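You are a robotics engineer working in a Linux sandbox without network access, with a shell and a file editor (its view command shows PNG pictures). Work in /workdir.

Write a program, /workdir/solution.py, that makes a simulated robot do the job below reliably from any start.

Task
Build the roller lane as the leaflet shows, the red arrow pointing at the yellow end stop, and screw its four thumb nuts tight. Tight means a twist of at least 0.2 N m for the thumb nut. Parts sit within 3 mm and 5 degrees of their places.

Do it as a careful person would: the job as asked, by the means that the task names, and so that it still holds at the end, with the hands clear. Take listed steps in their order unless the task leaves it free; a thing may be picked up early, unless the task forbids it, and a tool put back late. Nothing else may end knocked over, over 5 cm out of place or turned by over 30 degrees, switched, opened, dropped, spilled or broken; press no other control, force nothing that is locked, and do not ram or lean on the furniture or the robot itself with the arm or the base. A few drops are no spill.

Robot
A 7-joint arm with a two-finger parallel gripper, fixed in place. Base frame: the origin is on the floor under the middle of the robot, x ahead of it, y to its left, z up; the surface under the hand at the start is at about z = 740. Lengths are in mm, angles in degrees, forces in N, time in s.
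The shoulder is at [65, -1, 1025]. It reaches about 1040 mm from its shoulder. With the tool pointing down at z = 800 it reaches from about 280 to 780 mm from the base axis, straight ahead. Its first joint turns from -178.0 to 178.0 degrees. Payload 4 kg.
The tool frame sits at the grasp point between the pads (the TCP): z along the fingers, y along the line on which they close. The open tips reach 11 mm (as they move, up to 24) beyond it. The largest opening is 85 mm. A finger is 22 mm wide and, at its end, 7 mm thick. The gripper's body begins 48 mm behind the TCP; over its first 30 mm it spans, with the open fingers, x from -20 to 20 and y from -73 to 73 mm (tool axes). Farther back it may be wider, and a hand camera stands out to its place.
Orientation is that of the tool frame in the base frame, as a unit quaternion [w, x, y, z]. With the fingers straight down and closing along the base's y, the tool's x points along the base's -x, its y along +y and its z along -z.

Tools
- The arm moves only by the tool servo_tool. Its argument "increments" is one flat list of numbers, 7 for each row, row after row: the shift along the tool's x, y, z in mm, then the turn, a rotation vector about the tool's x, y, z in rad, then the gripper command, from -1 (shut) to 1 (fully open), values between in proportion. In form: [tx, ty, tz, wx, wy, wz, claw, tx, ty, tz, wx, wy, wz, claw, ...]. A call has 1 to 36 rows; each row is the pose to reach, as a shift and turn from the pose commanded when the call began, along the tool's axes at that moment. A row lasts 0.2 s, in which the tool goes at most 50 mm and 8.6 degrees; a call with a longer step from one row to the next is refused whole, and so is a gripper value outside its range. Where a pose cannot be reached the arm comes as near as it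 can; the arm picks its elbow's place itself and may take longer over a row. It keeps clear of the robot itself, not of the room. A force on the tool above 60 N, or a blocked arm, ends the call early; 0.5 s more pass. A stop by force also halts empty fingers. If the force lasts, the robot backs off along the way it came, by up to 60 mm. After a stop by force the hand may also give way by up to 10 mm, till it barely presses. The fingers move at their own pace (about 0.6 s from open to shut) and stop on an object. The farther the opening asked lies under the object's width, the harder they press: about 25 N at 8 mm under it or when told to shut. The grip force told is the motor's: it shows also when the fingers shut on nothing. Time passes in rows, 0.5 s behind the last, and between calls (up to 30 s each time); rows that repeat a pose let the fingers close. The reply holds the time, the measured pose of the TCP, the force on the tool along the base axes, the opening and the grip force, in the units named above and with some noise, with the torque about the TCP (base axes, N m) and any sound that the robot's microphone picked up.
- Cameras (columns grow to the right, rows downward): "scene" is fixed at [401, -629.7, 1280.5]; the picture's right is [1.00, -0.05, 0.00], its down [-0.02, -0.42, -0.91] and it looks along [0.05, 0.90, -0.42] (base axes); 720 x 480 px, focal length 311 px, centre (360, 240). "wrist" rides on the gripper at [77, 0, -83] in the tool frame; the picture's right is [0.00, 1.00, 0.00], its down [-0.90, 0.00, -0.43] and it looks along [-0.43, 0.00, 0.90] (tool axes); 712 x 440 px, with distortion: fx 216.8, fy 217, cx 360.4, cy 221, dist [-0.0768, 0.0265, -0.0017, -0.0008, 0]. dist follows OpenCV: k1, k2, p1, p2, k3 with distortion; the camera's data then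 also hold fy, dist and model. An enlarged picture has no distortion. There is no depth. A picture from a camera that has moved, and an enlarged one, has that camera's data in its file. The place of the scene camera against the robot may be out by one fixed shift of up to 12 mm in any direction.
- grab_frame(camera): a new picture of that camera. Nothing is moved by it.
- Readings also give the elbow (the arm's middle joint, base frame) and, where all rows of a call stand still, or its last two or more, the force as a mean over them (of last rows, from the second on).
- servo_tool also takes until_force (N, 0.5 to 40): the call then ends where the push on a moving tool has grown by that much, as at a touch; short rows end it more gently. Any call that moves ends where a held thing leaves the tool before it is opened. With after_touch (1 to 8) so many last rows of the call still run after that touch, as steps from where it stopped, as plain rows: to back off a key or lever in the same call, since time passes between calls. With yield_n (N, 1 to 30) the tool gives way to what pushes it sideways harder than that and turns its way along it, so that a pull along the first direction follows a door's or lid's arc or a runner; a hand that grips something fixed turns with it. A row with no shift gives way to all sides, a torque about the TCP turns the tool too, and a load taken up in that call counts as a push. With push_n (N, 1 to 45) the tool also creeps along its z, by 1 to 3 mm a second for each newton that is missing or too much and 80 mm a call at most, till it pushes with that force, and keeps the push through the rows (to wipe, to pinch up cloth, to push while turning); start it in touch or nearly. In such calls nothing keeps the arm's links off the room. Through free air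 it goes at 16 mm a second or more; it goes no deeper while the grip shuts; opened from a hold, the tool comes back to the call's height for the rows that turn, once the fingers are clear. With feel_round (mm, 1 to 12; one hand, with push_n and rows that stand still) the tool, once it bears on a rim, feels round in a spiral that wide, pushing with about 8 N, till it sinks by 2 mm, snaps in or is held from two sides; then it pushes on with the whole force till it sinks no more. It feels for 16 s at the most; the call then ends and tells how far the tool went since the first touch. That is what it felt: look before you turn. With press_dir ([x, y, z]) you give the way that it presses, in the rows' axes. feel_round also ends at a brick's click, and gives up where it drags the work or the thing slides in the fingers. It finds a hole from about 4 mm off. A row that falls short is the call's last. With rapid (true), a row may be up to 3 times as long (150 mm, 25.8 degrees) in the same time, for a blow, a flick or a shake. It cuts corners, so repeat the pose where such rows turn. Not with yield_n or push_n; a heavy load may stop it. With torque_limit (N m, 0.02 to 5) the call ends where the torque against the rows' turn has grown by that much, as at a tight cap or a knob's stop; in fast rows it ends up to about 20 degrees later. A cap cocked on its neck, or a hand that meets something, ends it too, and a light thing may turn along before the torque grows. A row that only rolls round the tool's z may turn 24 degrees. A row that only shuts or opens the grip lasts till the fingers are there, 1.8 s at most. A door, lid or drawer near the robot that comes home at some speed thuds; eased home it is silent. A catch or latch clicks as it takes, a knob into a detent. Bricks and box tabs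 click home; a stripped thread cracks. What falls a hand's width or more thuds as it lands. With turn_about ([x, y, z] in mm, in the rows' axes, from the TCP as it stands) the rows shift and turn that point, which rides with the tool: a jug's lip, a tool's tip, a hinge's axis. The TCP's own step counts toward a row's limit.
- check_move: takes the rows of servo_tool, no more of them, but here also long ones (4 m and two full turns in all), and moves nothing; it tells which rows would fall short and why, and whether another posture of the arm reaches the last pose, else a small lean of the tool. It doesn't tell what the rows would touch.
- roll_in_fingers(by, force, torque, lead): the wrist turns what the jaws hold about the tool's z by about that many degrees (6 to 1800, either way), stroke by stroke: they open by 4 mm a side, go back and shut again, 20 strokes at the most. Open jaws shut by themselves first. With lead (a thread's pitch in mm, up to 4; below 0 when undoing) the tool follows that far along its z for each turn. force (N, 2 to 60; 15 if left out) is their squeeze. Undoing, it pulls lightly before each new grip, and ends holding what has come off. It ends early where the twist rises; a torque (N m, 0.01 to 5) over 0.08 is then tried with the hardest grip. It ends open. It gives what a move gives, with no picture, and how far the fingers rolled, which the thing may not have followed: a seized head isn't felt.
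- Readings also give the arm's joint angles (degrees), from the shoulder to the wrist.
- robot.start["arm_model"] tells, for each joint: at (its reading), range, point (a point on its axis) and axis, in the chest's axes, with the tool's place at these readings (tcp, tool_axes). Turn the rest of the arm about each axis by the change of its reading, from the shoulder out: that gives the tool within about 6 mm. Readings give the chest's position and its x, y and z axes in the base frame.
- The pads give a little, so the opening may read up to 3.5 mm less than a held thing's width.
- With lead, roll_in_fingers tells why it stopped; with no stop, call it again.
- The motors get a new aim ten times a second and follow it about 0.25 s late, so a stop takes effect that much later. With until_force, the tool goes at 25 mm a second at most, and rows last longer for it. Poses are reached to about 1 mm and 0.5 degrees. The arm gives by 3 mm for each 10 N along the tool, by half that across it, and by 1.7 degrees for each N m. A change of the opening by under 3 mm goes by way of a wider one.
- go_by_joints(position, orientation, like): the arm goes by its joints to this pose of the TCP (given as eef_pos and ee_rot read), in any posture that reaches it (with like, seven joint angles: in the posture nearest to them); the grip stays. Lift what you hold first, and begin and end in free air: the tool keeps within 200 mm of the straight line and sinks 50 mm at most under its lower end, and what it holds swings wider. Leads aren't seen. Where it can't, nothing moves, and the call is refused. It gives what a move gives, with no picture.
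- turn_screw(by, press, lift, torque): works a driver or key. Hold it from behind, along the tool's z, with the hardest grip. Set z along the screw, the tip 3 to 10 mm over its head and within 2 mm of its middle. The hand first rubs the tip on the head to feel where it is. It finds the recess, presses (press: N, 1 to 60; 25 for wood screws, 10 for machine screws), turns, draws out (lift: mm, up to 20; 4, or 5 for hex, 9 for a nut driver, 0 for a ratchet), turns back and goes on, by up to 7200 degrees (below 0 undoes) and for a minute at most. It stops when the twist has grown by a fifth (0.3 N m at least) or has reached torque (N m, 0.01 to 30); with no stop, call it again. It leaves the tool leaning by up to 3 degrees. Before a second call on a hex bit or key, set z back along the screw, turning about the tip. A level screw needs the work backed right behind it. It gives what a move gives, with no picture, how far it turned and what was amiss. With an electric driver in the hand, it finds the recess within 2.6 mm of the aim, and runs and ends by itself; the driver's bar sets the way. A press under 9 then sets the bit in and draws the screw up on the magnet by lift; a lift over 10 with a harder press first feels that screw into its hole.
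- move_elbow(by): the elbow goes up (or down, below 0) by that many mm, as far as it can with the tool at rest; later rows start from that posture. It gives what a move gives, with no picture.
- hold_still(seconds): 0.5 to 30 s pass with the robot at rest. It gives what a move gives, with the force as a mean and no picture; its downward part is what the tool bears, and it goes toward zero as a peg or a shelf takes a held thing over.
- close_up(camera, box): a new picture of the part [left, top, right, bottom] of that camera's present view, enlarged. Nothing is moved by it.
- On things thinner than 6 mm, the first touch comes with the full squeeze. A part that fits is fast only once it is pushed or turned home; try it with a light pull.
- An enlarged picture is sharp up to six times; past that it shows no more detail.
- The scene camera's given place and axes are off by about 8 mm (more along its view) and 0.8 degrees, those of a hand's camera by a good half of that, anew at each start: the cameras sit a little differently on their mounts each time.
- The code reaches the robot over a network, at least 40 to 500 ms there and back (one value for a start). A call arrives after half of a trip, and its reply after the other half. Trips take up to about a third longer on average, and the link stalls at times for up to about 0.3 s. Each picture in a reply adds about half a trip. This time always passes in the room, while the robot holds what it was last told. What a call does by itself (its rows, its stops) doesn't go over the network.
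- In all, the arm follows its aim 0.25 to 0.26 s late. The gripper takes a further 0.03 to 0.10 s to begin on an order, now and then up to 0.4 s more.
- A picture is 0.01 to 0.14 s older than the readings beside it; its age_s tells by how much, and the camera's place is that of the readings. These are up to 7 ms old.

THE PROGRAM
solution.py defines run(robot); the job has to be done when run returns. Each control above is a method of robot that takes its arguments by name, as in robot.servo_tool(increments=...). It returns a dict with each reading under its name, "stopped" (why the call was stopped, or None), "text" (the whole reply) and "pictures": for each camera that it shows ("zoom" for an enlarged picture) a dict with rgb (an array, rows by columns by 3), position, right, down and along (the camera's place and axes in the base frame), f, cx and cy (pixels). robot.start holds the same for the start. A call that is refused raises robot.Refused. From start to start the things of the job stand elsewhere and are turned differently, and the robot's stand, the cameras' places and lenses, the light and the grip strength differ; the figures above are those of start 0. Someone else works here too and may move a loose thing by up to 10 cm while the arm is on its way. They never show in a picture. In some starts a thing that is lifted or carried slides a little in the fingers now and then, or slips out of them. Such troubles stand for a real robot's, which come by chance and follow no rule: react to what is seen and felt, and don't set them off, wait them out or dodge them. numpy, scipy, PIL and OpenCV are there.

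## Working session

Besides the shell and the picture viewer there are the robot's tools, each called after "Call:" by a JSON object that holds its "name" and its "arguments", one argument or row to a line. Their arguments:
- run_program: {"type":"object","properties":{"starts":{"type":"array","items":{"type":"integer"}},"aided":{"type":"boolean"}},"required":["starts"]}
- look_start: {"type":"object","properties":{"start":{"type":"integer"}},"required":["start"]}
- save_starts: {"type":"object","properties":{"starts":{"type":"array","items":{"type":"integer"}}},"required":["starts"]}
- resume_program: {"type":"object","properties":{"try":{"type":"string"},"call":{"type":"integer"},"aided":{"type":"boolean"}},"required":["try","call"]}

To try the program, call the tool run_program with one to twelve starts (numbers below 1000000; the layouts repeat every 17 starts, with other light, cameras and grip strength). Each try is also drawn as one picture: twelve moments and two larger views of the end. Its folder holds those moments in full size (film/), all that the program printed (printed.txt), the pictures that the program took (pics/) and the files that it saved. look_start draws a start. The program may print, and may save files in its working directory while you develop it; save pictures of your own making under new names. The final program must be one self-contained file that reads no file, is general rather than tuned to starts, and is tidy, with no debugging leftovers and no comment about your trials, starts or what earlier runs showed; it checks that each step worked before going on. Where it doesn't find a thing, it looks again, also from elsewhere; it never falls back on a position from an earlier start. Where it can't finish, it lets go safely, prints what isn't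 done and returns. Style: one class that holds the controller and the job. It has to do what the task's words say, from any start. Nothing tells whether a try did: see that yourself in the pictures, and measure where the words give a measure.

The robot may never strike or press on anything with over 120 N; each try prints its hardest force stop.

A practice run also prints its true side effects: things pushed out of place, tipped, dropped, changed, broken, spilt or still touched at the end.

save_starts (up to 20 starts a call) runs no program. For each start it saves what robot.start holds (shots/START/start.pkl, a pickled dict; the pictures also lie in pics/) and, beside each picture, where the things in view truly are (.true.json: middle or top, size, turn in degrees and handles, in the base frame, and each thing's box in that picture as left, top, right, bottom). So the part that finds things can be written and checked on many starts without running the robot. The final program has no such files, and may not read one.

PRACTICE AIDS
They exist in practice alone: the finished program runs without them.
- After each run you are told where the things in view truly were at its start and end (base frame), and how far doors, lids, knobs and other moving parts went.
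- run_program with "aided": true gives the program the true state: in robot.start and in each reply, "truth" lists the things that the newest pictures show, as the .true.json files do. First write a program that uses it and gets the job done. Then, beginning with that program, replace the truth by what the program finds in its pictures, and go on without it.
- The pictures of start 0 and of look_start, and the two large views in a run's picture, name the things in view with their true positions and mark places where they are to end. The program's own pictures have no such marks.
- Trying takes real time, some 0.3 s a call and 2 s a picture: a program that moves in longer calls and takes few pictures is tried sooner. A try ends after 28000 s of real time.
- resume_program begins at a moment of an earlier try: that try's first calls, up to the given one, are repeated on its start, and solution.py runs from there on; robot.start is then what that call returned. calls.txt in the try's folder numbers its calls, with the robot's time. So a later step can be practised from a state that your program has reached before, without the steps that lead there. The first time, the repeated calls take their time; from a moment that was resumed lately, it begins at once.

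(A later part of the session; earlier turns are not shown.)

```bash
cd /workdir && cat vis.py
```

```text
"""Builds the roller lane. Lengths are in mm, angles in degrees, poses are 4 x 4 matrices."""
from itertools import product
from types import SimpleNamespace as Record

import cv2
import numpy as np
from scipy.spatial import ConvexHull
from scipy.spatial.transform import Rotation

inv, norm = np.linalg.inv, np.linalg.norm
cv2.setNumThreads(1)


# ------------------------------------------------------------------ poses and solids

def pose(x=0.0, y=0.0, z=0.0, about_x=0.0, about_y=0.0, about_z=0.0):
    """A shift and a rotation vector as a pose; arrays give a stack of poses."""
    shift, turn = (np.stack(np.broadcast_arrays(*v), -1) for v in ((x, y, z), (about_x, about_y, about_z)))
    T = np.tile(np.eye(4), (shift + turn).shape[:-1] + (1, 1))
    T[..., :3, :3] = Rotation.from_rotvec(np.radians(turn, dtype=float)).as_matrix()
    T[..., :3, 3] = shift
    return T


def unpose(T):
    return np.r_[T[:3, 3], np.degrees(Rotation.from_matrix(T[:3, :3]).as_rotvec())]


def carry(T, points):
    return points @ np.ascontiguousarray(np.swapaxes(T[..., :3, :3], -1, -2)) + T[..., None, :3, 3]


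def heading(v):
    return np.degrees(np.arctan2(v[1], v[0]))


def grid(*axes):
    return np.stack(np.meshgrid(*axes, indexing='ij'), -1).reshape(-1, len(axes)).astype(float)


def span(half, step):
    count = int(np.ceil(half / step))
    return np.linspace(-half, half, 2 * count + 1)


def circle(radius, z, count=12):
    a = np.arange(count) * 2 * np.pi / count
    return np.c_[radius * np.cos(a), radius * np.sin(a), np.full(count, z)]


def ramp(x, low, high):
    return np.clip((x - low) / (high - low), 0, 1)


def solid(x, y, z, axis=None):
    """A box, or the cylinder along that axis inside it; a lone number is a half width."""
    ends = np.array([(-r, r) if np.isscalar(r) else sorted(r) for r in (x, y, z)], float)
    return ends.mean(1), np.diff(ends)[:, 0] / 2, axis


def distance(solids, points, limit=5.0):
    """How far the points are from the nearest solid, up to the limit; below 0 inside."""
    flat = np.ascontiguousarray(points.reshape(-1, 3).T, np.float32)
    low, high = flat.min(1, initial=np.inf), flat.max(1, initial=-np.inf)
    nearest = np.full(flat.shape[1], limit, np.float32)
    for middle, half, axis in solids:
        if (middle + half + limit > low).all() and (middle - half - limit < high).all():
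            q = abs(flat - middle[:, None].astype(np.float32))
            if axis is not None:
                q[axis - 1], q[axis - 2] = np.hypot(q[axis - 1], q[axis - 2]), -1000
            q -= half[:, None].astype(np.float32)
            nearest = np.minimum(nearest, norm(np.maximum(q, 0), axis=0) + np.minimum(q.max(0), 0))
    return nearest.reshape(points.shape[:-1])


def stroke(a, b, step):
    """Points and tangents along a straight edge."""
    count = max(2, round(step * np.sqrt(norm(b - a))))
    along = (np.arange(count)[:, None] + 0.5) / count
    return np.c_[a + along * (b - a), np.tile((b - a) / norm(b - a), (count, 1))]


def ring(middle, radius, axis, step):
    """Points and tangents along a round edge."""
    out = np.roll(circle(1, 0, round(7 * step * np.sqrt(radius))), axis + 1, 1)
    return np.c_[middle + radius * out, np.cross(np.eye(3)[axis], out)]


def outline(model, eye, step):
    """The model's edges and contours for an eye at that place in the model's own frame."""
    edges = [ring(np.array(middle, float), radius, 2, step) for middle, radius in model.holes]
    edges += [stroke(a, b, step) for a, b in zip(model.drawing, np.roll(model.drawing, 1, 0))]
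    for i, (middle, half, axis) in enumerate(model.solids):
        if axis is None:
            corners = middle + half * grid(*[(-1, 1)] * 3)
            own = [stroke(corners[k], corners[k + bit], step)
                   for bit in (1, 2, 4) for k in range(8) if not k & bit]
        else:
            along, radius = np.eye(3)[axis], half[axis - 1]
            ends = [middle + side * half[axis] * along for side in (-1, 1)]
            out = (eye - middle) * (1 - along)
            lean = min(radius / max(norm(out), 1e-6), 1)
            own = [ring(end, radius, axis, step) for end in ends]
            for side in (-1, 1) if lean < 1 else ():
                rim = lean * (lean * out + side * np.sqrt(1 - lean ** 2) * np.cross(along, out))
                own.append(stroke(ends[0] + rim, ends[1] + rim, step))
        own = np.vstack(own)
        others = model.solids[:i] + model.solids[i + 1:]
        edges.append(own[distance(others, own[:, :3]) > 0.05])
    return np.vstack(edges)


# ------------------------------------------------------------------ the things

def model(solids, colour=None, inside=None, around=(), holes=(), drawing=(), step=1.5, **more):
    """Shape and look of a thing: points that show its colour, and groups of points that don't."""
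    return Record(solids=solids, colour=colour, inside=inside, around=around, holes=holes,
                  drawing=np.array(drawing, float), step=step, **more)


def bar(length, width, z, gap):
    """Probe points on and around a slender thing."""
    along = np.linspace(-1, 1, 13) * (length - 3)
    around = [grid(along[1::2], [side * (width + gap)], [z]) for side in (-1, 1)]
    around.append(grid([-length - 2 * gap - 2, length + 2 * gap + 2], [-0.7 * width, 0.7 * width], [z]))
    return dict(inside=grid(along, [-0.4 * width, 0.4 * width], [z]), around=around)


def plate(height, colour, pads):
    solids = [solid(66, 3, (0, height)), solid(66, 11, (0, 4)), solid(85, 3, (25, 35))]
    solids += [solid((29 * side, 53 * side), 6, (50, 66)) for side in pads]
    inside = np.vstack([grid(span(62, 21), [0], [height - 1]), grid([-81, -72, 72, 81], [0], [33]),
                        grid([-62, 0, 62], [-8, 8], [3]), grid([-15, 15], [0], [20])])
    return model(solids, colour, inside, [circle(110, 20)], rests=[0], radius=85, width=6, tips=height - 22,
                 form='plate')


def roller(colour):
    solids = [solid(64, 14, 14, 0), solid(67.5, 12, 12, 0), solid(85, 4, 4, 0)]
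    return model(solids, colour, **bar(64, 14, 0, 5), step=1.5, rests=[20, 14], radius=85, width=28, tips=-8,
                 form='roller')


def strip(width, height, colour, tips):
    holes = [((x, 0, height), 4.5) for x in (-143, 143)]
    probes = bar(155, width / 2, height / 2, 7)
    probes['inside'] = probes['inside'] * (0.88, 1, 1)
    probes['inside'] = np.vstack([probes['inside'], grid([-152, 152], [-4, 4], [height / 2])])
    return model([solid(155, width / 2, (0, height))], colour, **probes, holes=holes, step=2,
                 rests=[12, 0], radius=155, width=width, tips=tips, form='strip')


def sleeve(solids, hole, colour, width, tips):
    middle, (radius, _, half), _ = solids[0]
    top = middle[2] + half
    inside = np.vstack([circle((radius + hole) / 2, top - 0.5), circle(radius - 3, middle[2] - half + 3, 4)])
    around = [circle(radius + 8, top / 2)] + [circle(0.7, top, 3)] * (colour == 'white')
    return model(solids, colour, inside, around, holes=[((0, 0, top), hole)], step=2.5, rests=[0], radius=0,
                 width=width, tips=tips, form='sleeve')


PARTS = {
    'end stop': plate(70, 'yellow', (-1, 1)),
    'entry plate': plate(39, 'blue', ()),
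    'brake roller': roller('orange'),
    'steel roller': roller('steel'),
    'keeper strip': strip(16, 8, 'dark', 1.0),
    'spacer': sleeve([solid(7.75, 7.75, (0, 22), 2)], 4.3, 'white', 16, 6),
    'guide rail': strip(22, 12, 'green', 2),
    'thumb nut': sleeve([solid(13.05, 13.05, (4, 16), 2), solid(8, 8, (0, 4), 2)], 4.55, 'red', 27, 3),
}

STUDS = [(x, y) for y in (78, -78) for x in (-143, 143)]
TEETH = [(-183.5, -173.4), (-161.6, -121.8), (121.8, 161.6), (173.4, 183.5)]
TEETH += [(x - 16.2, x + 16.2) for x in (-92, -46, 0, 46, 92)]
ARROW_SHAPE = [(x, y, 6) for x, y in
               ((-25, -5.4), (-25, 5.4), (6, 5.4), (6, 15), (25, 0), (6, -15), (6, -5.4))]
ARROW = model([], 'red', np.r_[grid([-22, -12, -2, 8, 15], [-3, 3], [6]), grid([9], [-9, 9], [6])],
              [grid([-20, -10, 0], [-10, 10], [6]), grid([-29, 20, 29], [-11, 11], [6])],
              drawing=ARROW_SHAPE, step=3, rests=[0], radius=25, width=10)
FRAME = model([solid(183.5, 86, (0, 5))]
              + [solid(183.5, (70 * side, 86 * side), (0, 28)) for side in (-1, 1)]
              + [solid(tooth, (70 * side, 86 * side), (28, 40)) for tooth in TEETH for side in (-1, 1)]
              + [solid((x - 3, x + 3), (y - 3, y + 3), (40, 94), 2) for x, y in STUDS],
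              drawing=ARROW_SHAPE, step=1)


# The leaflet is a sheet that leans back from its lower edge, with a prop behind it.
LEAN = pose(about_x=-32)
LEAFLET = model([solid(212, (0, 90), (0, 300))], 'white',
                np.r_[grid(span(200, 40), [0], [9]), grid([-200, 200], [0], [30, 55, 80])],
                [grid(span(200, 40), [0], [-12]), grid([-224, 224], [0], [15, 40, 65])])

# The leaflet's steps: each part with its places in the frame, whose x is the way of the arrow.
STEPS = [
    ('end stop', [pose(167.5, 0, 5, about_z=90)]),
    ('entry plate', [pose(-167.5, 0, 5, about_z=90)]),
    ('brake roller', [pose(x, 0, 32, about_z=90) for x in (-23, 115)]),
    ('steel roller', [pose(x, 0, 32, about_z=90) for x in (-115, -69, 23, 69)]),
    ('keeper strip', [pose(0, y, 40) for y in (78, -78)]),
    ('spacer', [pose(x, y, 48) for x, y in STUDS]),
    ('guide rail', [pose(0, y, 70) for y in (78, -78)]),
    ('thumb nut', [pose(x, y, 82) for x, y in STUDS]),
]
STUD_TIP, THREAD_START, THREAD_END, THREAD_PITCH = 95, 88, 78, 1.0
NUT_TORQUE = 0.3


def assembly(placed):
    """The frame with these parts in their places, as one model."""
    solids = list(FRAME.solids)
    for name, place in placed:
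        axes = abs(place[:3, :3]).round()
        solids += [(carry(place, middle[None])[0], axes @ half, axis if axis is None else axes[:, axis].argmax())
                   for middle, half, axis in PARTS[name].solids]
    return model(solids, drawing=ARROW_SHAPE, step=1)


# ------------------------------------------------------------------ the arm

SHOULDER, UPPER_ARM, FOREARM, WRIST = np.array([60, 0, 1024.8]), 420.8, 314.3, 309.5
DOWN = pose(about_y=180)


def attitude(yaw, pitch=0.0, roll=0.0):
    """The tool pointing down, its camera looking towards yaw."""
    return pose(about_z=yaw) @ pose(about_x=roll) @ pose(about_y=pitch) @ DOWN


def to_polar(T):
    """Azimuth, radius and height about the shoulder, then yaw, pitch and roll; yaw 0 looks at the robot."""
    out = T[:3, 3] - SHOULDER
    azimuth = heading(out)
    turned = pose(about_z=-azimuth - 180) @ T @ DOWN
    yaw, roll, pitch = Rotation.from_matrix(turned[:3, :3]).as_euler('ZXY', degrees=True)
    return np.array([azimuth, norm(out[:2]), T[2, 3], yaw, pitch, roll])


def from_polar(azimuth, radius, height, yaw, pitch, roll):
    return pose(*SHOULDER[:2], height, about_z=azimuth) @ pose(radius) @ attitude(yaw + 180, pitch, roll)


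def joints_for(T):
    """Joint angles with the elbow straight up, or None out of reach."""
    wrist = T[:3, 3] - WRIST * T[:3, 2] - SHOULDER
    far = norm(wrist)
    if not UPPER_ARM - FOREARM < far < UPPER_ARM + FOREARM:
        return None
    elbow = np.degrees(np.arccos((far ** 2 - UPPER_ARM ** 2 - FOREARM ** 2) / (2 * UPPER_ARM * FOREARM)))
    lift = np.degrees(np.arctan2(norm(wrist[:2]), wrist[2])
                      - np.arccos((far ** 2 + UPPER_ARM ** 2 - FOREARM ** 2) / (2 * far * UPPER_ARM)))
    rest = pose(about_y=-lift - elbow) @ pose(about_z=-heading(wrist)) @ T @ pose(about_z=180)
    a, b, c = Rotation.from_matrix(rest[:3, :3]).as_euler('ZYZ', degrees=True)
    return np.array([heading(wrist), lift, 0, elbow, -a, b, -c])


def strain(T):
    """A cost that grows as the pose nears the arm's limits."""
    joints = joints_for(T)
    if joints is None:
        return 1000.0
    elbow, twist, bend, roll = abs(joints[3:])
    over = np.maximum([-10 - joints[1], 30 - elbow, 3 * (elbow - 138), (twist - 60) / 3, bend - 105, 14 - bend,
                       (roll - 110) / 2], 0)
    return float((over ** 2).sum() / 5 + roll / 60)


def reach(opening):
    """How far the fingertips stand beyond the TCP."""
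    return np.sqrt(57.15 ** 2 - (opening / 2 - 4.9) ** 2) - 32


def hand(opening):
    """The gripper and its camera in the tool frame."""
    gap, tip = opening / 2, reach(opening)
    solids = [solid(22, 45, (-80, -48)), solid(46, 46, (-320, -75), 2), solid((30, 100), 46, (-125, -88))]
    for side in (-1, 1):
        solids += [solid(11, (side * gap, side * (gap + 7)), (tip - 40, tip)),
                   solid(11, (side * gap, side * (gap + 14)), (tip - 45, tip - 14)),
                   solid(19, (side * gap, side * (gap + 31)), (tip - 60, tip - 41)),
                   solid(19, (side * gap, side * (44 + gap * 0.7)), (-80, tip - 54)),
                   solid(19, (side * gap, side * (60 + gap * 0.3)), (-80, tip - 70))]
    return model(solids)


def skin(thing, step):
    """Points all over the thing's solids."""
    points = []
    for middle, half, axis in thing.solids:
        cloud = middle + grid(*[span(h, max(step, h / 3)) for h in half])
        points.append(cloud[abs(distance([(middle, half, axis)], cloud) + 1.5) < 1.6])
    return np.vstack(points)


# ------------------------------------------------------------------ pictures

def project(view, points):
    c = carry(inv(view.pose).astype(np.float32), np.asarray(points, np.float32))
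    return view.f * c[..., :2] / np.maximum(c[..., 2:], 1) + view.centre


def lookup(image, pixels):
    """The image's values at these pixels, 0 outside it."""
    flat = pixels.reshape(-1, 2).astype(np.float32)
    padded = np.pad(flat, ((0, -len(flat) % 1024), (0, 0))).reshape(-1, 1024, 2)
    values = cv2.remap(image, padded, None, cv2.INTER_LINEAR)
    return values.reshape((-1,) + image.shape[2:])[:len(flat)].reshape(pixels.shape[:-1] + image.shape[2:])


def cut_out(view, points):
    """The part of the picture around the points."""
    pixels = project(view, points)
    low = np.clip(pixels.min(0) - 16, 0, view.size - 16).astype(int)
    high = np.clip(pixels.max(0) + 16, low + 16, view.size).astype(int)
    return Record(**vars(view) | dict(rgb=view.rgb[low[1]:high[1], low[0]:high[0]], size=high - low,
                                      centre=view.centre - low.astype(np.float32), maps={}))


def logarithm(view):
    return np.log(view.rgb.astype(np.float32) + 8)


def mat_colour(views):
    """The commonest bluish colour, which is that of the bench mat, as a logarithm."""
    logs = np.vstack([cv2.blur(logarithm(view), (5, 5)).reshape(-1, 3)[::23].copy() for view in views])
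    a, b = logs[:, 0] - logs[:, 1], logs[:, 2] - logs[:, 1]
    likely = (logs[:, 1] > 3.6) & (logs[:, 1] < 5.2) & (b - a > 0.05)
    counts, a_edges, b_edges = np.histogram2d(a[likely], b[likely], 40, [[-0.8, 0.4], [-0.4, 0.8]])
    i, j = np.unravel_index(cv2.GaussianBlur(counts, (0, 0), 1).argmax(), counts.shape)
    near = likely & (abs(a - a_edges[i] - 0.015) < 0.05) & (abs(b - b_edges[j] - 0.015) < 0.05)
    return np.median(logs[near], 0)


def colour_map(view, colour):
    """How well each pixel fits the colour, from 0 to 1; the mat gives the white balance."""
    if colour not in view.maps:
        r, light, b = cv2.split(cv2.GaussianBlur(logarithm(view), (0, 0), 0.7) - view.mat)
        a, b = r - light - 0.13, b - light + 0.14
        vivid, hue, cold = np.hypot(a, b), np.degrees(np.arctan2(b, a)), (b - a) / np.sqrt(2)

        def tint(middle, half, least):
            return ramp(abs((hue - middle + 180) % 360 - 180), half + 8, half) * ramp(vivid, 0.7 * least, least)

        def grey(least, most):
            return (ramp(cold, 0.14, 0.07) * ramp(vivid, 0.32, 0.2)
                    * ramp(light, least - 0.25, least) * ramp(light, most + 0.25, most))

        view.maps[colour] = {
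            'red': lambda: tint(-2, 18, 0.45),
            'orange': lambda: tint(-48, 14, 1.0),
            'yellow': lambda: tint(-82, 10, 0.55),
            'green': lambda: tint(-150, 25, 0.35),
            'blue': lambda: tint(128, 25, 0.42),
            'mat': lambda: tint(133, 30, 0.11) * ramp(vivid, 0.42, 0.3),
            'steel': lambda: grey(-0.6, 3),
            'dark': lambda: grey(-1.1, 0.3),
            'white': lambda: grey(0.45, 3),
        }[colour]().astype(np.float32)
    return view.maps[colour]


def find_bench(views, table):
    """The bench's outline as half planes, from the largest stretch of mat in the pictures."""
    spots = grid(span(1200, 10), span(1200, 10), [table])
    mat = np.max([lookup(colour_map(view, 'mat'), project(view, spots)) for view in views], 0) > 0.6
    mat = cv2.morphologyEx(mat.reshape(241, 241).astype(np.uint8), cv2.MORPH_OPEN, np.ones((4, 4)))
    _, patches = cv2.connectedComponents(cv2.dilate(mat, np.ones((9, 9))))
    patches = (patches * mat).ravel()
    if not patches.any():
        return np.array([[0, 0, -100.0]])
    return ConvexHull(spots[patches == np.bincount(patches)[1:].argmax() + 1, :2]).equations


def off_bench(bench, spots):
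    """How far the spots lie outside the bench; below 0 on it."""
    return (spots[..., :2] @ bench[:, :2].T + bench[:, 2]).max(-1)


def colour_share(view, colour, poses, points):
    pixels = project(view, carry(poses.astype(np.float32), points.astype(np.float32)))
    return lookup(colour_map(view, colour), pixels).mean(-1)


def colour_score(view, thing, poses):
    """How much of the thing's colour lies on it and not around it, for each pose."""
    around = np.array([colour_share(view, thing.colour, poses, points) for points in thing.around])
    return colour_share(view, thing.colour, poses, thing.inside) - (around.max(0) + around.mean(0)) / 2


def edge_strength(view, pixels, normals, blur):
    """The contrast across edges with these normals, from 0 to 1."""
    blur = 2 ** max(-0.5, round(2 * np.log2(blur)) / 2)
    if blur not in view.maps:
        rgb = view.rgb.astype(np.float32)
        smooth = cv2.GaussianBlur(rgb, (0, 0), blur)
        gain = np.float32(2.5 * max(blur, 1.5) / 8) / (cv2.GaussianBlur(rgb, (0, 0), 4 * blur + 4) + 25)
        gx, gy = gain * cv2.Sobel(smooth, -1, 1, 0), gain * cv2.Sobel(smooth, -1, 0, 1)
        view.maps[blur] = np.dstack([(gx * gx).mean(2), (gx * gy).mean(2), (gy * gy).mean(2)])
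    xx, xy, yy = np.moveaxis(lookup(view.maps[blur], pixels), -1, 0)
    nx, ny = normals[..., 0], normals[..., 1]
    across = np.clip(nx * nx * xx + 2 * nx * ny * xy + ny * ny * yy, 0, xx + yy)
    contrast = np.maximum(np.sqrt(across) - np.sqrt(xx + yy - across), 0)
    return contrast / (contrast + 0.12)


def seen_edges(view, thing, at):
    """Points of the thing's edges that the picture shows, their normals in it, and its pixels per mm."""
    eye = (inv(at) @ view.pose)[:3, 3]
    edges = outline(thing, eye, thing.step)
    pixels = project(view, carry(at, edges[:, :3]))
    along = project(view, carry(at, edges[:, :3] + edges[:, 3:])) - pixels
    length = norm(along, axis=1)
    keep = (pixels > 4).all(1) & (pixels < view.size - 5).all(1) & (length > 0.2 * np.median(length))
    points, normals = edges[keep, :3], along[keep, ::-1] * (1, -1) / length[keep, None]
    rays = points[:, None] + np.geomspace(0.004, 0.9, 48)[:, None] * (eye - points)[:, None]
    for other, where in [(thing, at), *view.hiding]:
        free = distance(other.solids, carry(inv(where) @ at, rays)).min(1, initial=np.inf) > -0.15
        points, normals, rays = points[free], normals[free], rays[free]
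    return points, normals, view.f / norm(eye)


def sights_of(views, thing, at):
    """The pictures that show some of the thing, each with the edges it shows."""
    sights = [(view, *seen_edges(view, thing, at)) for view in views]
    return [sight for sight in sights if len(sight[1]) >= 12]


def search_edges(views, thing, at, offsets, pivot=None, blur=1.2, most=3):
    """The few distinct poses, among these offsets about the pivot, whose edges lie best on the pictures'."""
    pivot = at if pivot is None else pivot
    poses = pivot @ pose(*offsets.T) @ (inv(pivot) @ at)
    sights = sights_of(views, thing, at)
    if not sights:
        return [at]
    score, marks = -0.02 * norm(offsets / (abs(offsets).max(0) + 1e-9), axis=1), []
    for view, points, normals, scale in sights:
        few = slice(None, None, len(points) // 200 + 1)
        pixels = project(view, carry(poses.astype(np.float32), points[few].astype(np.float32)))
        score += edge_strength(view, pixels, normals[few].astype(np.float32), blur * scale).mean(1) / len(sights)
        marks.append(pixels[:, ::8] / scale)
    marks, found = np.hstack(marks), []
    while len(found) < most and score.max() > -1:
        k = score.argmax()
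        found.append(poses[k])
        score[norm(marks - marks[k], axis=2).mean(1) < 2.5 * blur] = -1
    return found


def fit_edges(views, thing, at, slack, pivot=None, mount_slack=(0,) * 6):
    """Moves the thing till its edges lie on those of the pictures.

    slack says how far it may be off along and about the pivot's axes, mount_slack the same of the camera.
    Returns its pose, the mean contrast on its edges and the camera's correction.
    """
    pivot = at if pivot is None else pivot
    lever, slack = inv(pivot) @ at, np.r_[slack, mount_slack].astype(float)
    free, offset = np.flatnonzero(slack), np.zeros(12)
    sights = sights_of(views, thing, at)
    if not sights:
        return at, 0.0, np.eye(4)
    nudges, taps = np.vstack([np.zeros(12), 0.1 * np.eye(12)[free]]), np.linspace(-2.5, 2.5, 17)
    for width in np.geomspace(1.3, 0.35, 24):
        places, mounts = (pose(*part.T) for part in np.hsplit(offset + nudges, 2))
        stiffness = np.diag(0.5 / slack[free] ** 2)
        pull, contrast = -stiffness @ offset[free], []
        for view, points, normals, scale in sights:
            seen_as = view.pose @ inv(view.pose @ mounts) @ pivot @ places @ lever
            pixels = project(view, carry(seen_as, points))
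            slope = ((pixels[1:] - pixels[0]) * normals).sum(-1).T / 0.1 / scale
            steps = taps * max(width, 1 / scale)
            probes = pixels[0][:, None] + steps[:, None] * scale * normals[:, None]
            strength = edge_strength(view, probes, normals[:, None], 0.2 * scale)
            weight = strength ** 4 / (1.3 - strength) ** 2 * np.exp(-taps ** 2 / 2)
            miss = weight @ steps / (weight.sum(1) + 1e-9)
            trust = (strength * np.exp(-taps ** 2 / 4)).max(1) ** 2
            stiffness += (slope.T * trust) @ slope
            pull += slope.T @ (trust * miss)
            contrast.append(strength[:, 5:12].max(1))
        offset[free] += np.linalg.solve(stiffness, pull)
    return pivot @ pose(*offset[:6]) @ lever, float(np.concatenate(contrast).mean()), pose(*offset[6:])


def silhouette(view, things):
    """1 where the picture shows one of the things, else 0."""
    mask = np.zeros(view.size[::-1], np.float32)
    for thing, at in things:
        for pixels in project(view, carry(at, corners_of(thing, 0))).reshape(-1, 8, 2):
            cv2.fillConvexPoly(mask, cv2.convexHull(pixels.clip(-9999, 9999).astype(np.int32)), 1)
    return mask


def candidates(view, thing, cells, known=(), most=8):
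    """Poses in these 20 mm cells at which the picture shows the thing's colour and shape, with scores."""
    step = 4 if thing.radius > 30 else 2.5
    image = colour_map(view, thing.colour) * (1 - silhouette(view, known))
    spots = (cells[:, None] + grid(*[np.arange(-10, 10, step)] * 2, thing.rests[:1])).reshape(-1, 3)
    core = thing.inside[np.argsort(norm(thing.inside[:, :2], axis=1))[:4]]
    spots = spots[sum(lookup(image, project(view, spots + point)) for point in core) > 1.2]
    if not len(spots):
        return []
    turn = np.clip(np.degrees(14 / max(thing.radius, 1)), 4, 15)
    turns = np.arange(0, 360 if thing is ARROW else 180, turn) if thing.radius else np.zeros(1)
    scores = np.array([colour_score(view, thing, pose(*spots.T, 0, 0, angle)) for angle in turns])
    best, angles = scores.max(0), turns[scores.argmax(0)]
    found = []
    while len(found) < most and best.max() > 0.2:
        k = best.argmax()
        at = pose(*spots[k], 0, 0, angles[k])
        closer = at @ pose(*grid(span(step, step / 3), span(step, step / 3), [0], [0], [0],
                                 span(turn * bool(thing.radius), turn / 4)).T)
        score = colour_score(view, thing, closer)
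        top = score > score.max() - 0.02
        at = at @ pose(*np.mean([unpose(inv(at) @ T) for T in closer[top]], 0))
        found.append((float(score.max()), at))
        best[covers(thing, at, spots)] = 0
    return found


def gap_to(things, points, limit=50.0):
    """How far each point is from the nearest of the things, up to the limit."""
    return np.min([np.full(points.shape[:-1], limit)]
                  + [distance(thing.solids, carry(inv(at), points), limit) for thing, at in things], 0)


def overlaps(thing, at, things):
    """Whether much of the thing at that pose would lie inside one of those others."""
    return (gap_to(things, carry(at, thing.inside * (0.6, 0.5, 1))) < 3).mean() > 0.4


def covers(thing, at, points):
    """Whether another such thing at these points would overlap the one at that pose."""
    q = carry(inv(at), points)
    return np.hypot(np.maximum(abs(q[..., 0]) - 1.5 * thing.radius, 0), q[..., 1]) < 16


def at_height(view, at, z):
    """The pose moved along the camera's line of sight to that height."""
    eye, at = view.pose[:3, 3], at.copy()
    at[:3, 3] = eye + (at[:3, 3] - eye) * (z - eye[2]) / (at[2, 3] - eye[2])
    return at


def locate(views, thing, at, table, along, across, turn, blur=1.2):
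    """The exact resting pose of a thing that the first picture shows about there, with its contrast and colour.

    A long thing is sought so many mm along and across itself and so many degrees round.
    """
    step, long = 1.5 * blur, bool(thing.radius)
    offsets = grid(span(along if long else across, step), span(across, step), [0], [0], [0],
                   span(turn * long, 60 * step / max(thing.radius, 1)))
    found = []
    for rest in thing.rests:
        for guess in search_edges(views, thing, at_height(views[0], at, table + rest), offsets, blur=blur, most=2):
            fit, contrast, _ = fit_edges(views, thing, guess, [2, 2, 0, 0, 0, long])
            colour = float(np.mean([colour_score(view, thing, fit) for view in views]))
            found.append(Record(at=fit, contrast=contrast, colour=colour, score=contrast + 0.15 * colour))
    return max(found, key=lambda f: f.score)


def corners_of(thing, margin):
    """The corners of the boxes round the thing's solids, or round its drawing, widened by the margin."""
    solids = thing.solids or [solid(thing.radius, thing.radius, (0, thing.drawing[0, 2]))]
    return np.vstack([middle + (half + (margin, margin, 0)) * grid(*[(-1, 1)] * 3) for middle, half, _ in solids])


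def hidden(camera, thing, at, things):
    """The share of the thing that those others hide from a camera at that pose."""
    points = carry(at, thing.inside)[:, None]
    rays = points + np.linspace(0, 0.9, 56)[:, None] * (camera[:3, 3] - points)
    return (gap_to(things, rays, 3.0).min(1) < 2).mean()


def in_sight(view, thing, at):
    pixels = project(view, carry(at, thing.inside))
    return ((pixels > 0) & (pixels < view.size)).all() and hidden(view.pose, thing, at, view.hiding) < 0.3


def witnesses(view, views, thing, at):
    """Cut-outs of the thing from this picture and from the two sharpest that were taken elsewhere."""
    chosen = [view]
    for other in sorted(views, key=lambda v: norm(v.pose[:3, 3] - at[:3, 3]) ** 1.5 / v.f):
        if len(chosen) < 3 and all(other.tool is not v.tool for v in chosen) and in_sight(other, thing, at):
            chosen.append(other)
    return [cut_out(v, carry(at, corners_of(thing, 20 + thing.radius / 2))) for v in chosen]


def sightings(views, thing, cells, known, wanted):
    """Where the pictures show such a thing beside the known ones, the likeliest first."""
    guesses = []
    for view in views:
        guesses += [(colour, at, view) for colour, at in candidates(view, thing, cells, known)
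                    if colour > 0.3 and in_sight(view, thing, at)]
        view.maps.clear()
    tried, found = [], []
    for colour, at, view in sorted(guesses, key=lambda guess: -guess[0]):
        if sum(seen.score > 0.95 for seen in found) >= wanted:
            break
        if sum(weight * covers(thing, other, at[None, :3, 3])[0] for other, weight in tried) < 3:
            seen = locate(witnesses(view, views, thing, at), thing, at, cells[0, 2], 40, 6, 4, 1.6)
            seen.score += 0.3 * colour
            tried.append((at, 1 + 2 * (seen.score > 0.9)))
            rivals = [other for other in found if covers(thing, other.at, seen.at[None, :3, 3])[0]]
            if all(seen.score > other.score for other in rivals):
                found = [other for other in found if not any(other is rival for rival in rivals)] + [seen]
    return sorted(found, key=lambda seen: -seen.score)
```

```bash
cd /workdir && sed -n 1,380p job.py
```

```text
# ------------------------------------------------------------------ the job

class Trouble(Exception):
    """A step did not work out."""


class RollerLane:
    """Finds the frame and its parts with the hand camera and builds the lane."""

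    def __init__(self, robot):
        self.robot, self.troubles = robot, (Trouble, robot.Refused)
        self.read(robot.start)
        self.aim, self.opening = self.tool, 85.0
        picture = robot.start['pictures']['wrist']
        self.camera = Record(mount=inv(self.tool) @ self.camera_pose(picture), f=picture['f'],
                             centre=np.array([picture['cx'], picture['cy']]),
                             size=np.array(picture['rgb'].shape[1::-1]), fix=np.eye(4), shift=np.zeros(3))
        self.mat, self.table = None, 740.0
        self.bench = self.frame = self.leaflet = self.held = None
        self.loose = {name: [] for name in PARTS}
        self.placed, self.ruled_out, self.failed_grasps, self.last_seen = [], [], [], None

    # -------------------------------------------------------------- moving

    def read(self, reply):
        self.reply, self.width, self.joints = reply, reply['width'], np.array(reply['joint angles'])
        self.tool = pose(*reply['eef_pos'])
        self.tool[:3, :3] = Rotation.from_quat(np.roll(reply['ee_rot'], -1)).as_matrix()

    def send(self, poses, trim=True, **guards):
        """Runs the tool through the poses and tells whether it came to the last.

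        With trim, most of what the tool falls short of is made up for in the next move.
        """
        poses = list(poses) + [poses[-1]]
        for first in range(0, len(poses), 36):
            rows = np.array([np.r_[unpose(inv(self.aim) @ T), self.opening / 42.5 - 1]
                             for T in poses[first:first + 36]])
            rows[:, 3:6] = np.radians(rows[:, 3:6])
            self.read(self.robot.servo_tool(increments=rows.ravel().tolist(), **guards))
            goal = poses[first + len(rows) - 1]
            miss = unpose(inv(goal) @ self.tool)
            arrived = not self.reply['stopped'] and norm(miss[:3]) < 10 and norm(miss[3:]) < 4
            self.aim = goal @ pose(*miss * trim * (0.7 if norm(miss[:3]) < 2 else 1)) if arrived else self.tool
            self.check_hold()
            if not arrived:
                return False
        return True

    def line(self, goal, step=30.0, **options):
        """Moves the tool straight to the pose, by so many mm a row."""
        shift, turn = np.split(unpose(inv(self.aim) @ goal), 2)
        count = int(max(norm(shift) / step, norm(turn) / 7)) + 1
        return self.send([self.aim @ pose(*np.r_[shift, turn] * k / count) for k in range(1, count + 1)], **options)

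    def settle(self, goal, within=0.7):
        """Goes to the pose and corrects till the tool is there."""
        for _ in range(4):
            if not self.line(goal, 15):
                return False
            miss = unpose(inv(goal) @ self.tool)
            if norm(miss[:2]) < within and abs(miss[2]) < 1.5 and norm(miss[3:]) < 0.45:
                break
        return True

    def grip(self, opening):
        self.opening = float(np.clip(opening, 0, 85))
        rows = [0, 0, 0, 0, 0, 0, self.opening / 42.5 - 1] * 2
        self.read(self.robot.servo_tool(increments=rows))

    def load(self):
        """Force and moment on the tool at rest."""
        self.read(self.robot.hold_still(seconds=0.5))
        return np.r_[self.reply.get('mean force', self.reply['ft_force']), self.reply['moment']]

    def things(self):
        """All that is known to be on the bench, with its pose."""
        return [(PARTS[name], at) for name, poses in self.loose.items() for at in poses] + self.fixtures()

    def fixtures(self):
        lane = [] if self.frame is None else [(assembly(self.placed), self.frame)]
        return lane + self.leaflets()

    def leaflets(self):
        return [] if self.leaflet is None else [(LEAFLET, self.leaflet @ LEAN)]

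    def body(self):
        """Points on the hand and on what it holds, in the tool frame."""
        points = skin(hand(self.opening), 12)
        if self.held:
            points = np.vstack([points, carry(self.held.at, skin(self.held.thing, 12))])
        return points

    def safe_height(self, T):
        """The tool's height, turned like this, at which all it carries passes over the lane."""
        return self.table + 122 - (self.body() @ T[2, :3]).min()

    def travel(self, goal):
        """Up, across by way of a radius that keeps clear of the leaflet, and down to the pose."""
        start, end = to_polar(self.aim), to_polar(goal)
        up, over = start.copy(), end.copy()
        up[2], over[2] = max(start[2], self.safe_height(self.aim)), max(end[2], self.safe_height(goal))
        body, routes = self.body(), []
        for radius in (None, 620, 520, 420, 340):
            corners = [start, up, over, end]
            if radius:
                corners[2:2] = [np.r_[c[0], min(c[1], radius), c[2:]] for c in (up, over)]
            path = [T for a, b in zip(corners, corners[1:]) for T in self.leg(a, b)] or [goal]
            room = gap_to(self.leaflets(), carry(np.array(path[::2]), body)).min()
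            routes.append((len(path) / 10 + max(map(strain, path)) / 10 + max(45 - room, 0), path))
            if room >= 45 and routes[-1][0] < 10:
                break
        if not self.send(min(routes, key=lambda route: route[0])[1]):
            self.line(pose(z=15) @ self.aim)
            raise Trouble('the hand was stopped on its way')

    @staticmethod
    def leg(a, b):
        change = abs(b - a)
        length = norm([np.radians(change[0]) * max(a[1], b[1]), change[1], change[2]])
        turn = norm([b[0] - a[0] + b[3] - a[3], change[4] + change[5]]) + 0.05 * change[3]
        count = int(np.ceil(max(length / 40, turn / 7.5) - 0.02))
        return [from_polar(*a + (b - a) * k / count) for k in range(1, count + 1)]

    def rise(self):
        self.line(pose(z=max(self.safe_height(self.aim) - self.aim[2, 3], 0)) @ self.aim)

    def straighten_arm(self):
        """Brings the elbow back up when it has wandered aside."""
        joints = joints_for(self.aim)
        if joints is not None and (abs(self.joints - joints)[[0, 2, 4, 6]] > 30).any():
            self.rise()
            self.swing(self.aim)

    def swing(self, goal):
        orientation = np.roll(Rotation.from_matrix(goal[:3, :3]).as_quat(), 1)
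        try:
            self.read(self.robot.go_by_joints(position=goal[:3, 3].tolist(), orientation=orientation.tolist(),
                                              like=joints_for(goal).tolist()))
        except self.robot.Refused:
            return
        self.aim = self.tool

    # -------------------------------------------------------------- looking

    @staticmethod
    def camera_pose(picture):
        T = pose(*picture['position'])
        T[:3, :3] = Rotation.from_matrix(np.c_[picture['right'], picture['down'], picture['along']]).as_matrix()
        return T

    def look(self, points=None, box=(0, 0, 1, 1)):
        """A picture of that share of the hand camera's view, or just wide enough for the points."""
        size = self.camera.size
        middle, zoom = size * np.add(box[:2], box[2:]) / 2, box[2] - box[0]
        if points is not None:
            eye = Record(pose=self.tool @ self.camera.mount @ self.camera.fix, f=self.camera.f,
                         centre=self.camera.centre)
            pixels = np.clip(project(eye, points), 0, size)
            middle = (pixels.min(0) + pixels.max(0)) / 2
            zoom = np.clip(1.1 * (np.ptp(pixels, axis=0) / size).max(), 0.2, 1)
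        corner = np.clip(middle - zoom * size / 2, 0, size * (1 - zoom))
        box = np.round(np.r_[corner, corner + zoom * size]).astype(int).tolist()
        picture = self.robot.close_up(camera='wrist', box=box)['pictures']['zoom']
        view = Record(rgb=picture['rgb'], maps={}, told=self.camera_pose(picture), f=float(picture['f']),
                      tool=self.tool, centre=np.float32([picture['cx'], picture['cy']]), mat=self.mat,
                      size=np.array(picture['rgb'].shape[1::-1]), hiding=[(hand(self.width), self.tool)])
        if self.held:
            view.hiding.append((self.held.thing, self.tool @ self.held.at))
        self.correct([view])
        return view

    def look_at(self, thing, at, margin):
        return self.look(carry(at, corners_of(thing, margin)))

    def correct(self, views):
        for view in views:
            view.pose = pose(*-self.camera.shift) @ view.told @ self.camera.fix

    def pictures_from(self, stand):
        """A wide picture and two enlarged ones from that pose."""
        self.opening = 85.0
        self.travel(stand)
        return [self.look(box=box) for box in ((0, 0, 1, 1), (0.25, 0, 0.75, 0.5), (0.25, 0.36, 0.75, 0.86))]

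    def ease(self, T):
        """A cost for looking from this pose, which grows near the arm's limits and the leaflet."""
        return strain(T) + max(40 - gap_to(self.leaflets(), carry(T, self.body())).min(), 0)

    def stand_over(self, spot, turns=(0, -45, 45, -90, 90)):
        """A pose with the camera right above the spot."""
        stands = []
        for turn, height in product(turns, (170, 240, 310)):
            T = attitude(heading(spot - SHOULDER[:2]) + 180 + turn, 15)
            T[:3, 3] = np.r_[spot - (T @ self.camera.mount)[:2, 3], self.table + height]
            stands.append(T)
        return min(stands, key=lambda T: self.ease(T) + abs(T[2, 3] - self.table - 240) / 20)

    def cells(self, pitch=20, margin=30):
        """Spots all over the bench."""
        spots = grid(span(1200, pitch), span(1200, pitch), [self.table])
        return spots[off_bench(self.bench, spots) < margin]

    def survey(self, first):
        """Pictures of the whole bench: from round the robot as far as it reaches, then along its near edge."""
        views, left = [], list(range(first - 175, 150, 35))
        ahead = [first]
        while ahead:
            azimuth = min(ahead, key=lambda a: abs(a - to_polar(self.aim)[0]))
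            left.remove(azimuth)
            views += self.pictures_from(from_polar(azimuth, 400, 1035, 0, 31, 0))
            self.mat = mat_colour(views)
            for view in views:
                view.mat, view.maps = self.mat, {}
            self.bench = find_bench(views[::3], self.table)
            ahead = [a for a in left if off_bench(self.bench, from_polar(a, 620, 0, 0, 0, 0)[:3, 3]) < 100]
        *outward, away = max(self.bench, key=lambda side: off_bench(side[None], SHOULDER))
        edge = pose(*SHOULDER, about_z=heading(outward)) @ pose(-away - outward @ SHOULDER[:2])
        for side in (1, -1) if (inv(edge) @ self.aim)[1, 3] > 0 else (-1, 1):
            views += self.pictures_from(self.stand_over((edge @ pose(-40, 160 * side))[:2, 3], [-90 * side]))
        return views

    def look_around(self, spot, turns=(0, -45, 45, -90, 90), doubt=0.0):
        """Looks down on the spot and brings the list of loose parts up to date."""
        stand = self.stand_over(spot, turns)
        if self.ease(stand) > 30:
            return
        self.straighten_arm()
        views = self.pictures_from(stand)
        for view in views:
            view.hiding += self.fixtures()
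        for name, thing in PARTS.items():
            self.loose[name] = [at for at in self.loose[name] if not in_sight(views[0], thing, at)
                                or colour_share(views[0], thing.colour, at, thing.inside) > 0.2]
        self.find_parts(views, doubt)

    def search(self, name):
        """Makes sure that such a part is known, looking all over the bench up to three times from other sides."""
        for pitch, turns, doubt in ((240, (0, -45, 45, -90, 90), 0), (200, (-90, -130), 0.08), (200, (90, 130), 0.15)):
            spots = self.cells(pitch, 60)[:, :2]
            for spot in sorted(spots, key=lambda spot: norm(spot - self.last_seen)):
                if self.loose[name]:
                    return
                self.look_around(spot, turns, doubt)
            self.ruled_out = []
        if not self.loose[name]:
            raise Trouble(f'no loose {name} was found')

    def find_leaflet(self, views, frame):
        behind = frame @ pose(about_z=180 * (frame[:2, 1] @ frame[:2, 3] < 0))
        best = behind @ pose(y=240)
        for x, y, turn, step in ((200, 150, 45, 10), (12, 12, 4, 3)):
            poses = best @ pose(*grid(span(x, 1.5 * step), span(y, step), [0], [0], [0], span(turn, step / 3)).T)
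            score = sum(colour_score(view, LEAFLET, poses @ LEAN) for view in views[::3])
            best = poses[score.argmax()]
        self.leaflet = best

    def find_parts(self, views, doubt=0.0):
        """Adds the missing parts to the list of loose ones, the grey ones last as they are the least sure."""
        for name in sorted(PARTS, key=lambda n: (PARTS[n].colour in ('steel', 'dark', 'white'), -PARTS[n].radius)):
            thing, loose = PARTS[name], self.loose[name]
            wanted = len(dict(STEPS)[name]) - sum(name == other for other, _ in self.placed)
            if len(loose) >= wanted:
                continue
            for seen in sightings(views, thing, self.cells(), self.things(), wanted - len(loose)):
                sure = seen.score + doubt > (0.72 if thing.colour == 'steel' else 0.88)
                wrong = any(other == name and norm(spot - seen.at[:2, 3]) < 12 + thing.radius / 4
                            for other, spot in self.ruled_out)
                if len(loose) < wanted and sure and not wrong and not overlaps(thing, seen.at, self.things()):
                    loose.append(seen.at)

    def frame_views(self, frame, stands):
        """Pictures of the frame from above it, with the hand turned and tilted."""
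        azimuth, radius = to_polar(frame)[:2]
        views = []
        for yaw, pitch, height in stands:
            options = [from_polar(azimuth, radius - back, self.table + height, yaw, pitch, 0)
                       for back in (0, 30, 60, 90)]
            self.travel(min(options, key=lambda T: self.ease(T) + norm(T[:2, 3] - frame[:2, 3]) / 20))
            self.load()
            views.append(self.look_at(FRAME, frame @ pose(z=-20), -40))
        return views

    def calibrate(self, arrow):
        """Measures the frame and how the camera sits on the hand, first by the arrow, then by all edges."""
        views = self.frame_views(arrow, [(90, -20, 160), (90, 25, 195), (0, 0, 180), (0, 22, 160),
                                         (-90, 25, 195), (-90, -20, 160)])
        told = np.concatenate([view.told[:3, 3] - view.tool[:3, 3] for view in views])
        mixing = np.vstack([np.c_[view.tool[:3, :3], np.eye(3)] for view in views])
        self.camera.shift = np.linalg.lstsq(mixing, told, rcond=None)[0][3:]
        self.correct(views)
        corners, seen = np.array(ARROW_SHAPE), []
        for view in views:
            for _, at in candidates(view, ARROW, carry(arrow, grid(span(20, 20), span(20, 20), [0])), most=1):
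                at = fit_edges([view], ARROW, at, [3, 3, 5, 0, 0, 3])[0]
                seen.append((view, project(view, carry(at, corners))))
        if len(seen) < len(views) - 1:
            return False

        def misses(x):
            self.camera.fix = pose(*x[:6])
            self.correct(views)
            points = carry(arrow @ pose(*x[6:9], about_z=x[9]), corners)
            pixels = [(project(view, points) - found).ravel() for view, found in seen]
            return np.concatenate(pixels + [x[:3] / 10, x[3:6] / 2])

        x = np.zeros(10)
        for _ in range(4):
            slope = np.array([misses(x + d) - misses(x - d) for d in 0.1 * np.eye(10)]).T / 0.2
            x -= np.linalg.lstsq(slope, misses(x), rcond=None)[0]
        if misses(x).std() > 1:
            self.camera.fix = np.eye(4)
            return False
        frame = arrow @ pose(*x[6:9], about_z=x[9])
        for _ in range(3):
            frame, contrast, fix = fit_edges(views, FRAME, frame, [2, 2, 2, 0, 0, 1], mount_slack=[3, 3, 3, 1, 1, 1])
            self.camera.fix = self.camera.fix @ fix
            self.correct(views)
        if contrast > 0.55:
            self.frame, self.table = frame, frame[2, 3]
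        return contrast > 0.55

    def get_bearings(self):
        """Finds the frame, the leaflet and the parts."""
        azimuth, _, height = to_polar(self.aim)[:3]
        self.line(pose(z=max(1060 - height, 0)) @ self.aim)
        self.swing(from_polar(np.clip(azimuth, -55, 85), 400, 1060, 0, 31, 0))
        for first in (15, 32, -5, 45):
            views = self.survey(first)
            for arrow in sightings(views, ARROW, self.cells(), [], 1)[:1]:
                self.find_leaflet(views, arrow.at)
                if self.calibrate(arrow.at):
                    self.correct(views)
                    self.find_leaflet(views, self.frame)
                    for view in views:
                        view.hiding += self.fixtures()
                    self.find_parts(views)
                    self.last_seen = self.frame[:2, 3]
                    return
            self.leaflet = None
        raise Trouble('the frame was not found')

    def frame_in_place(self, view):
        """Whether the picture shows the frame where it was."""
        at, contrast, _ = fit_edges([view], assembly(self.placed), self.frame, [1, 1, 0, 0, 0, 0.3])
        moved = unpose(inv(self.frame) @ at)
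        return contrast > 0.48 and norm(moved[:2]) + 2.5 * abs(moved[5]) < 2.5

    def measure_frame(self):
        """Measures the frame anew, searching for it if it has been moved."""
        lane = assembly(self.placed)
        for _ in range(3):
            views = self.frame_views(self.frame, [(60, 20, 215), (0, 15, 200), (-60, 20, 215)])
            frame, contrast, _ = fit_edges(views, lane, self.frame, [2, 2, 0, 0, 0, 1])
            if contrast > 0.55:
                self.frame = frame
                return
            for half, step, turn in ((120, 6, 25), (7, 1.5, 3)):
                offsets = grid(span(half, step), span(half, step), [0], [0], [0], span(turn, step / 2.5))
                self.frame = search_edges(views[1:2], lane, self.frame, offsets, blur=0.6 * step, most=1)[0]
        raise Trouble('the frame is no longer to be seen')

    # -------------------------------------------------------------- picking

    @staticmethod
    def grasp(thing, turn, pitch, roll):
        """The tool's pose in the part's frame, before and after the closing pads have turned it flat to them.

        A strip is taken off its middle so that one hole stays in view.
        """
        strip = thing.form == 'strip'
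        depth = 8 - abs(np.sin(np.radians([pitch, roll]))) @ (11, 18 * strip)
        pivot = pose(z=thing.tips + 8, about_z=turn) @ pose(-46 * strip)
        tool = pose(z=-depth, about_y=pitch) @ DOWN @ pose(z=-reach(thing.width))
        return pivot @ pose(about_x=roll) @ tool, pivot @ tool

    @staticmethod
    def crowding(things, points):
```

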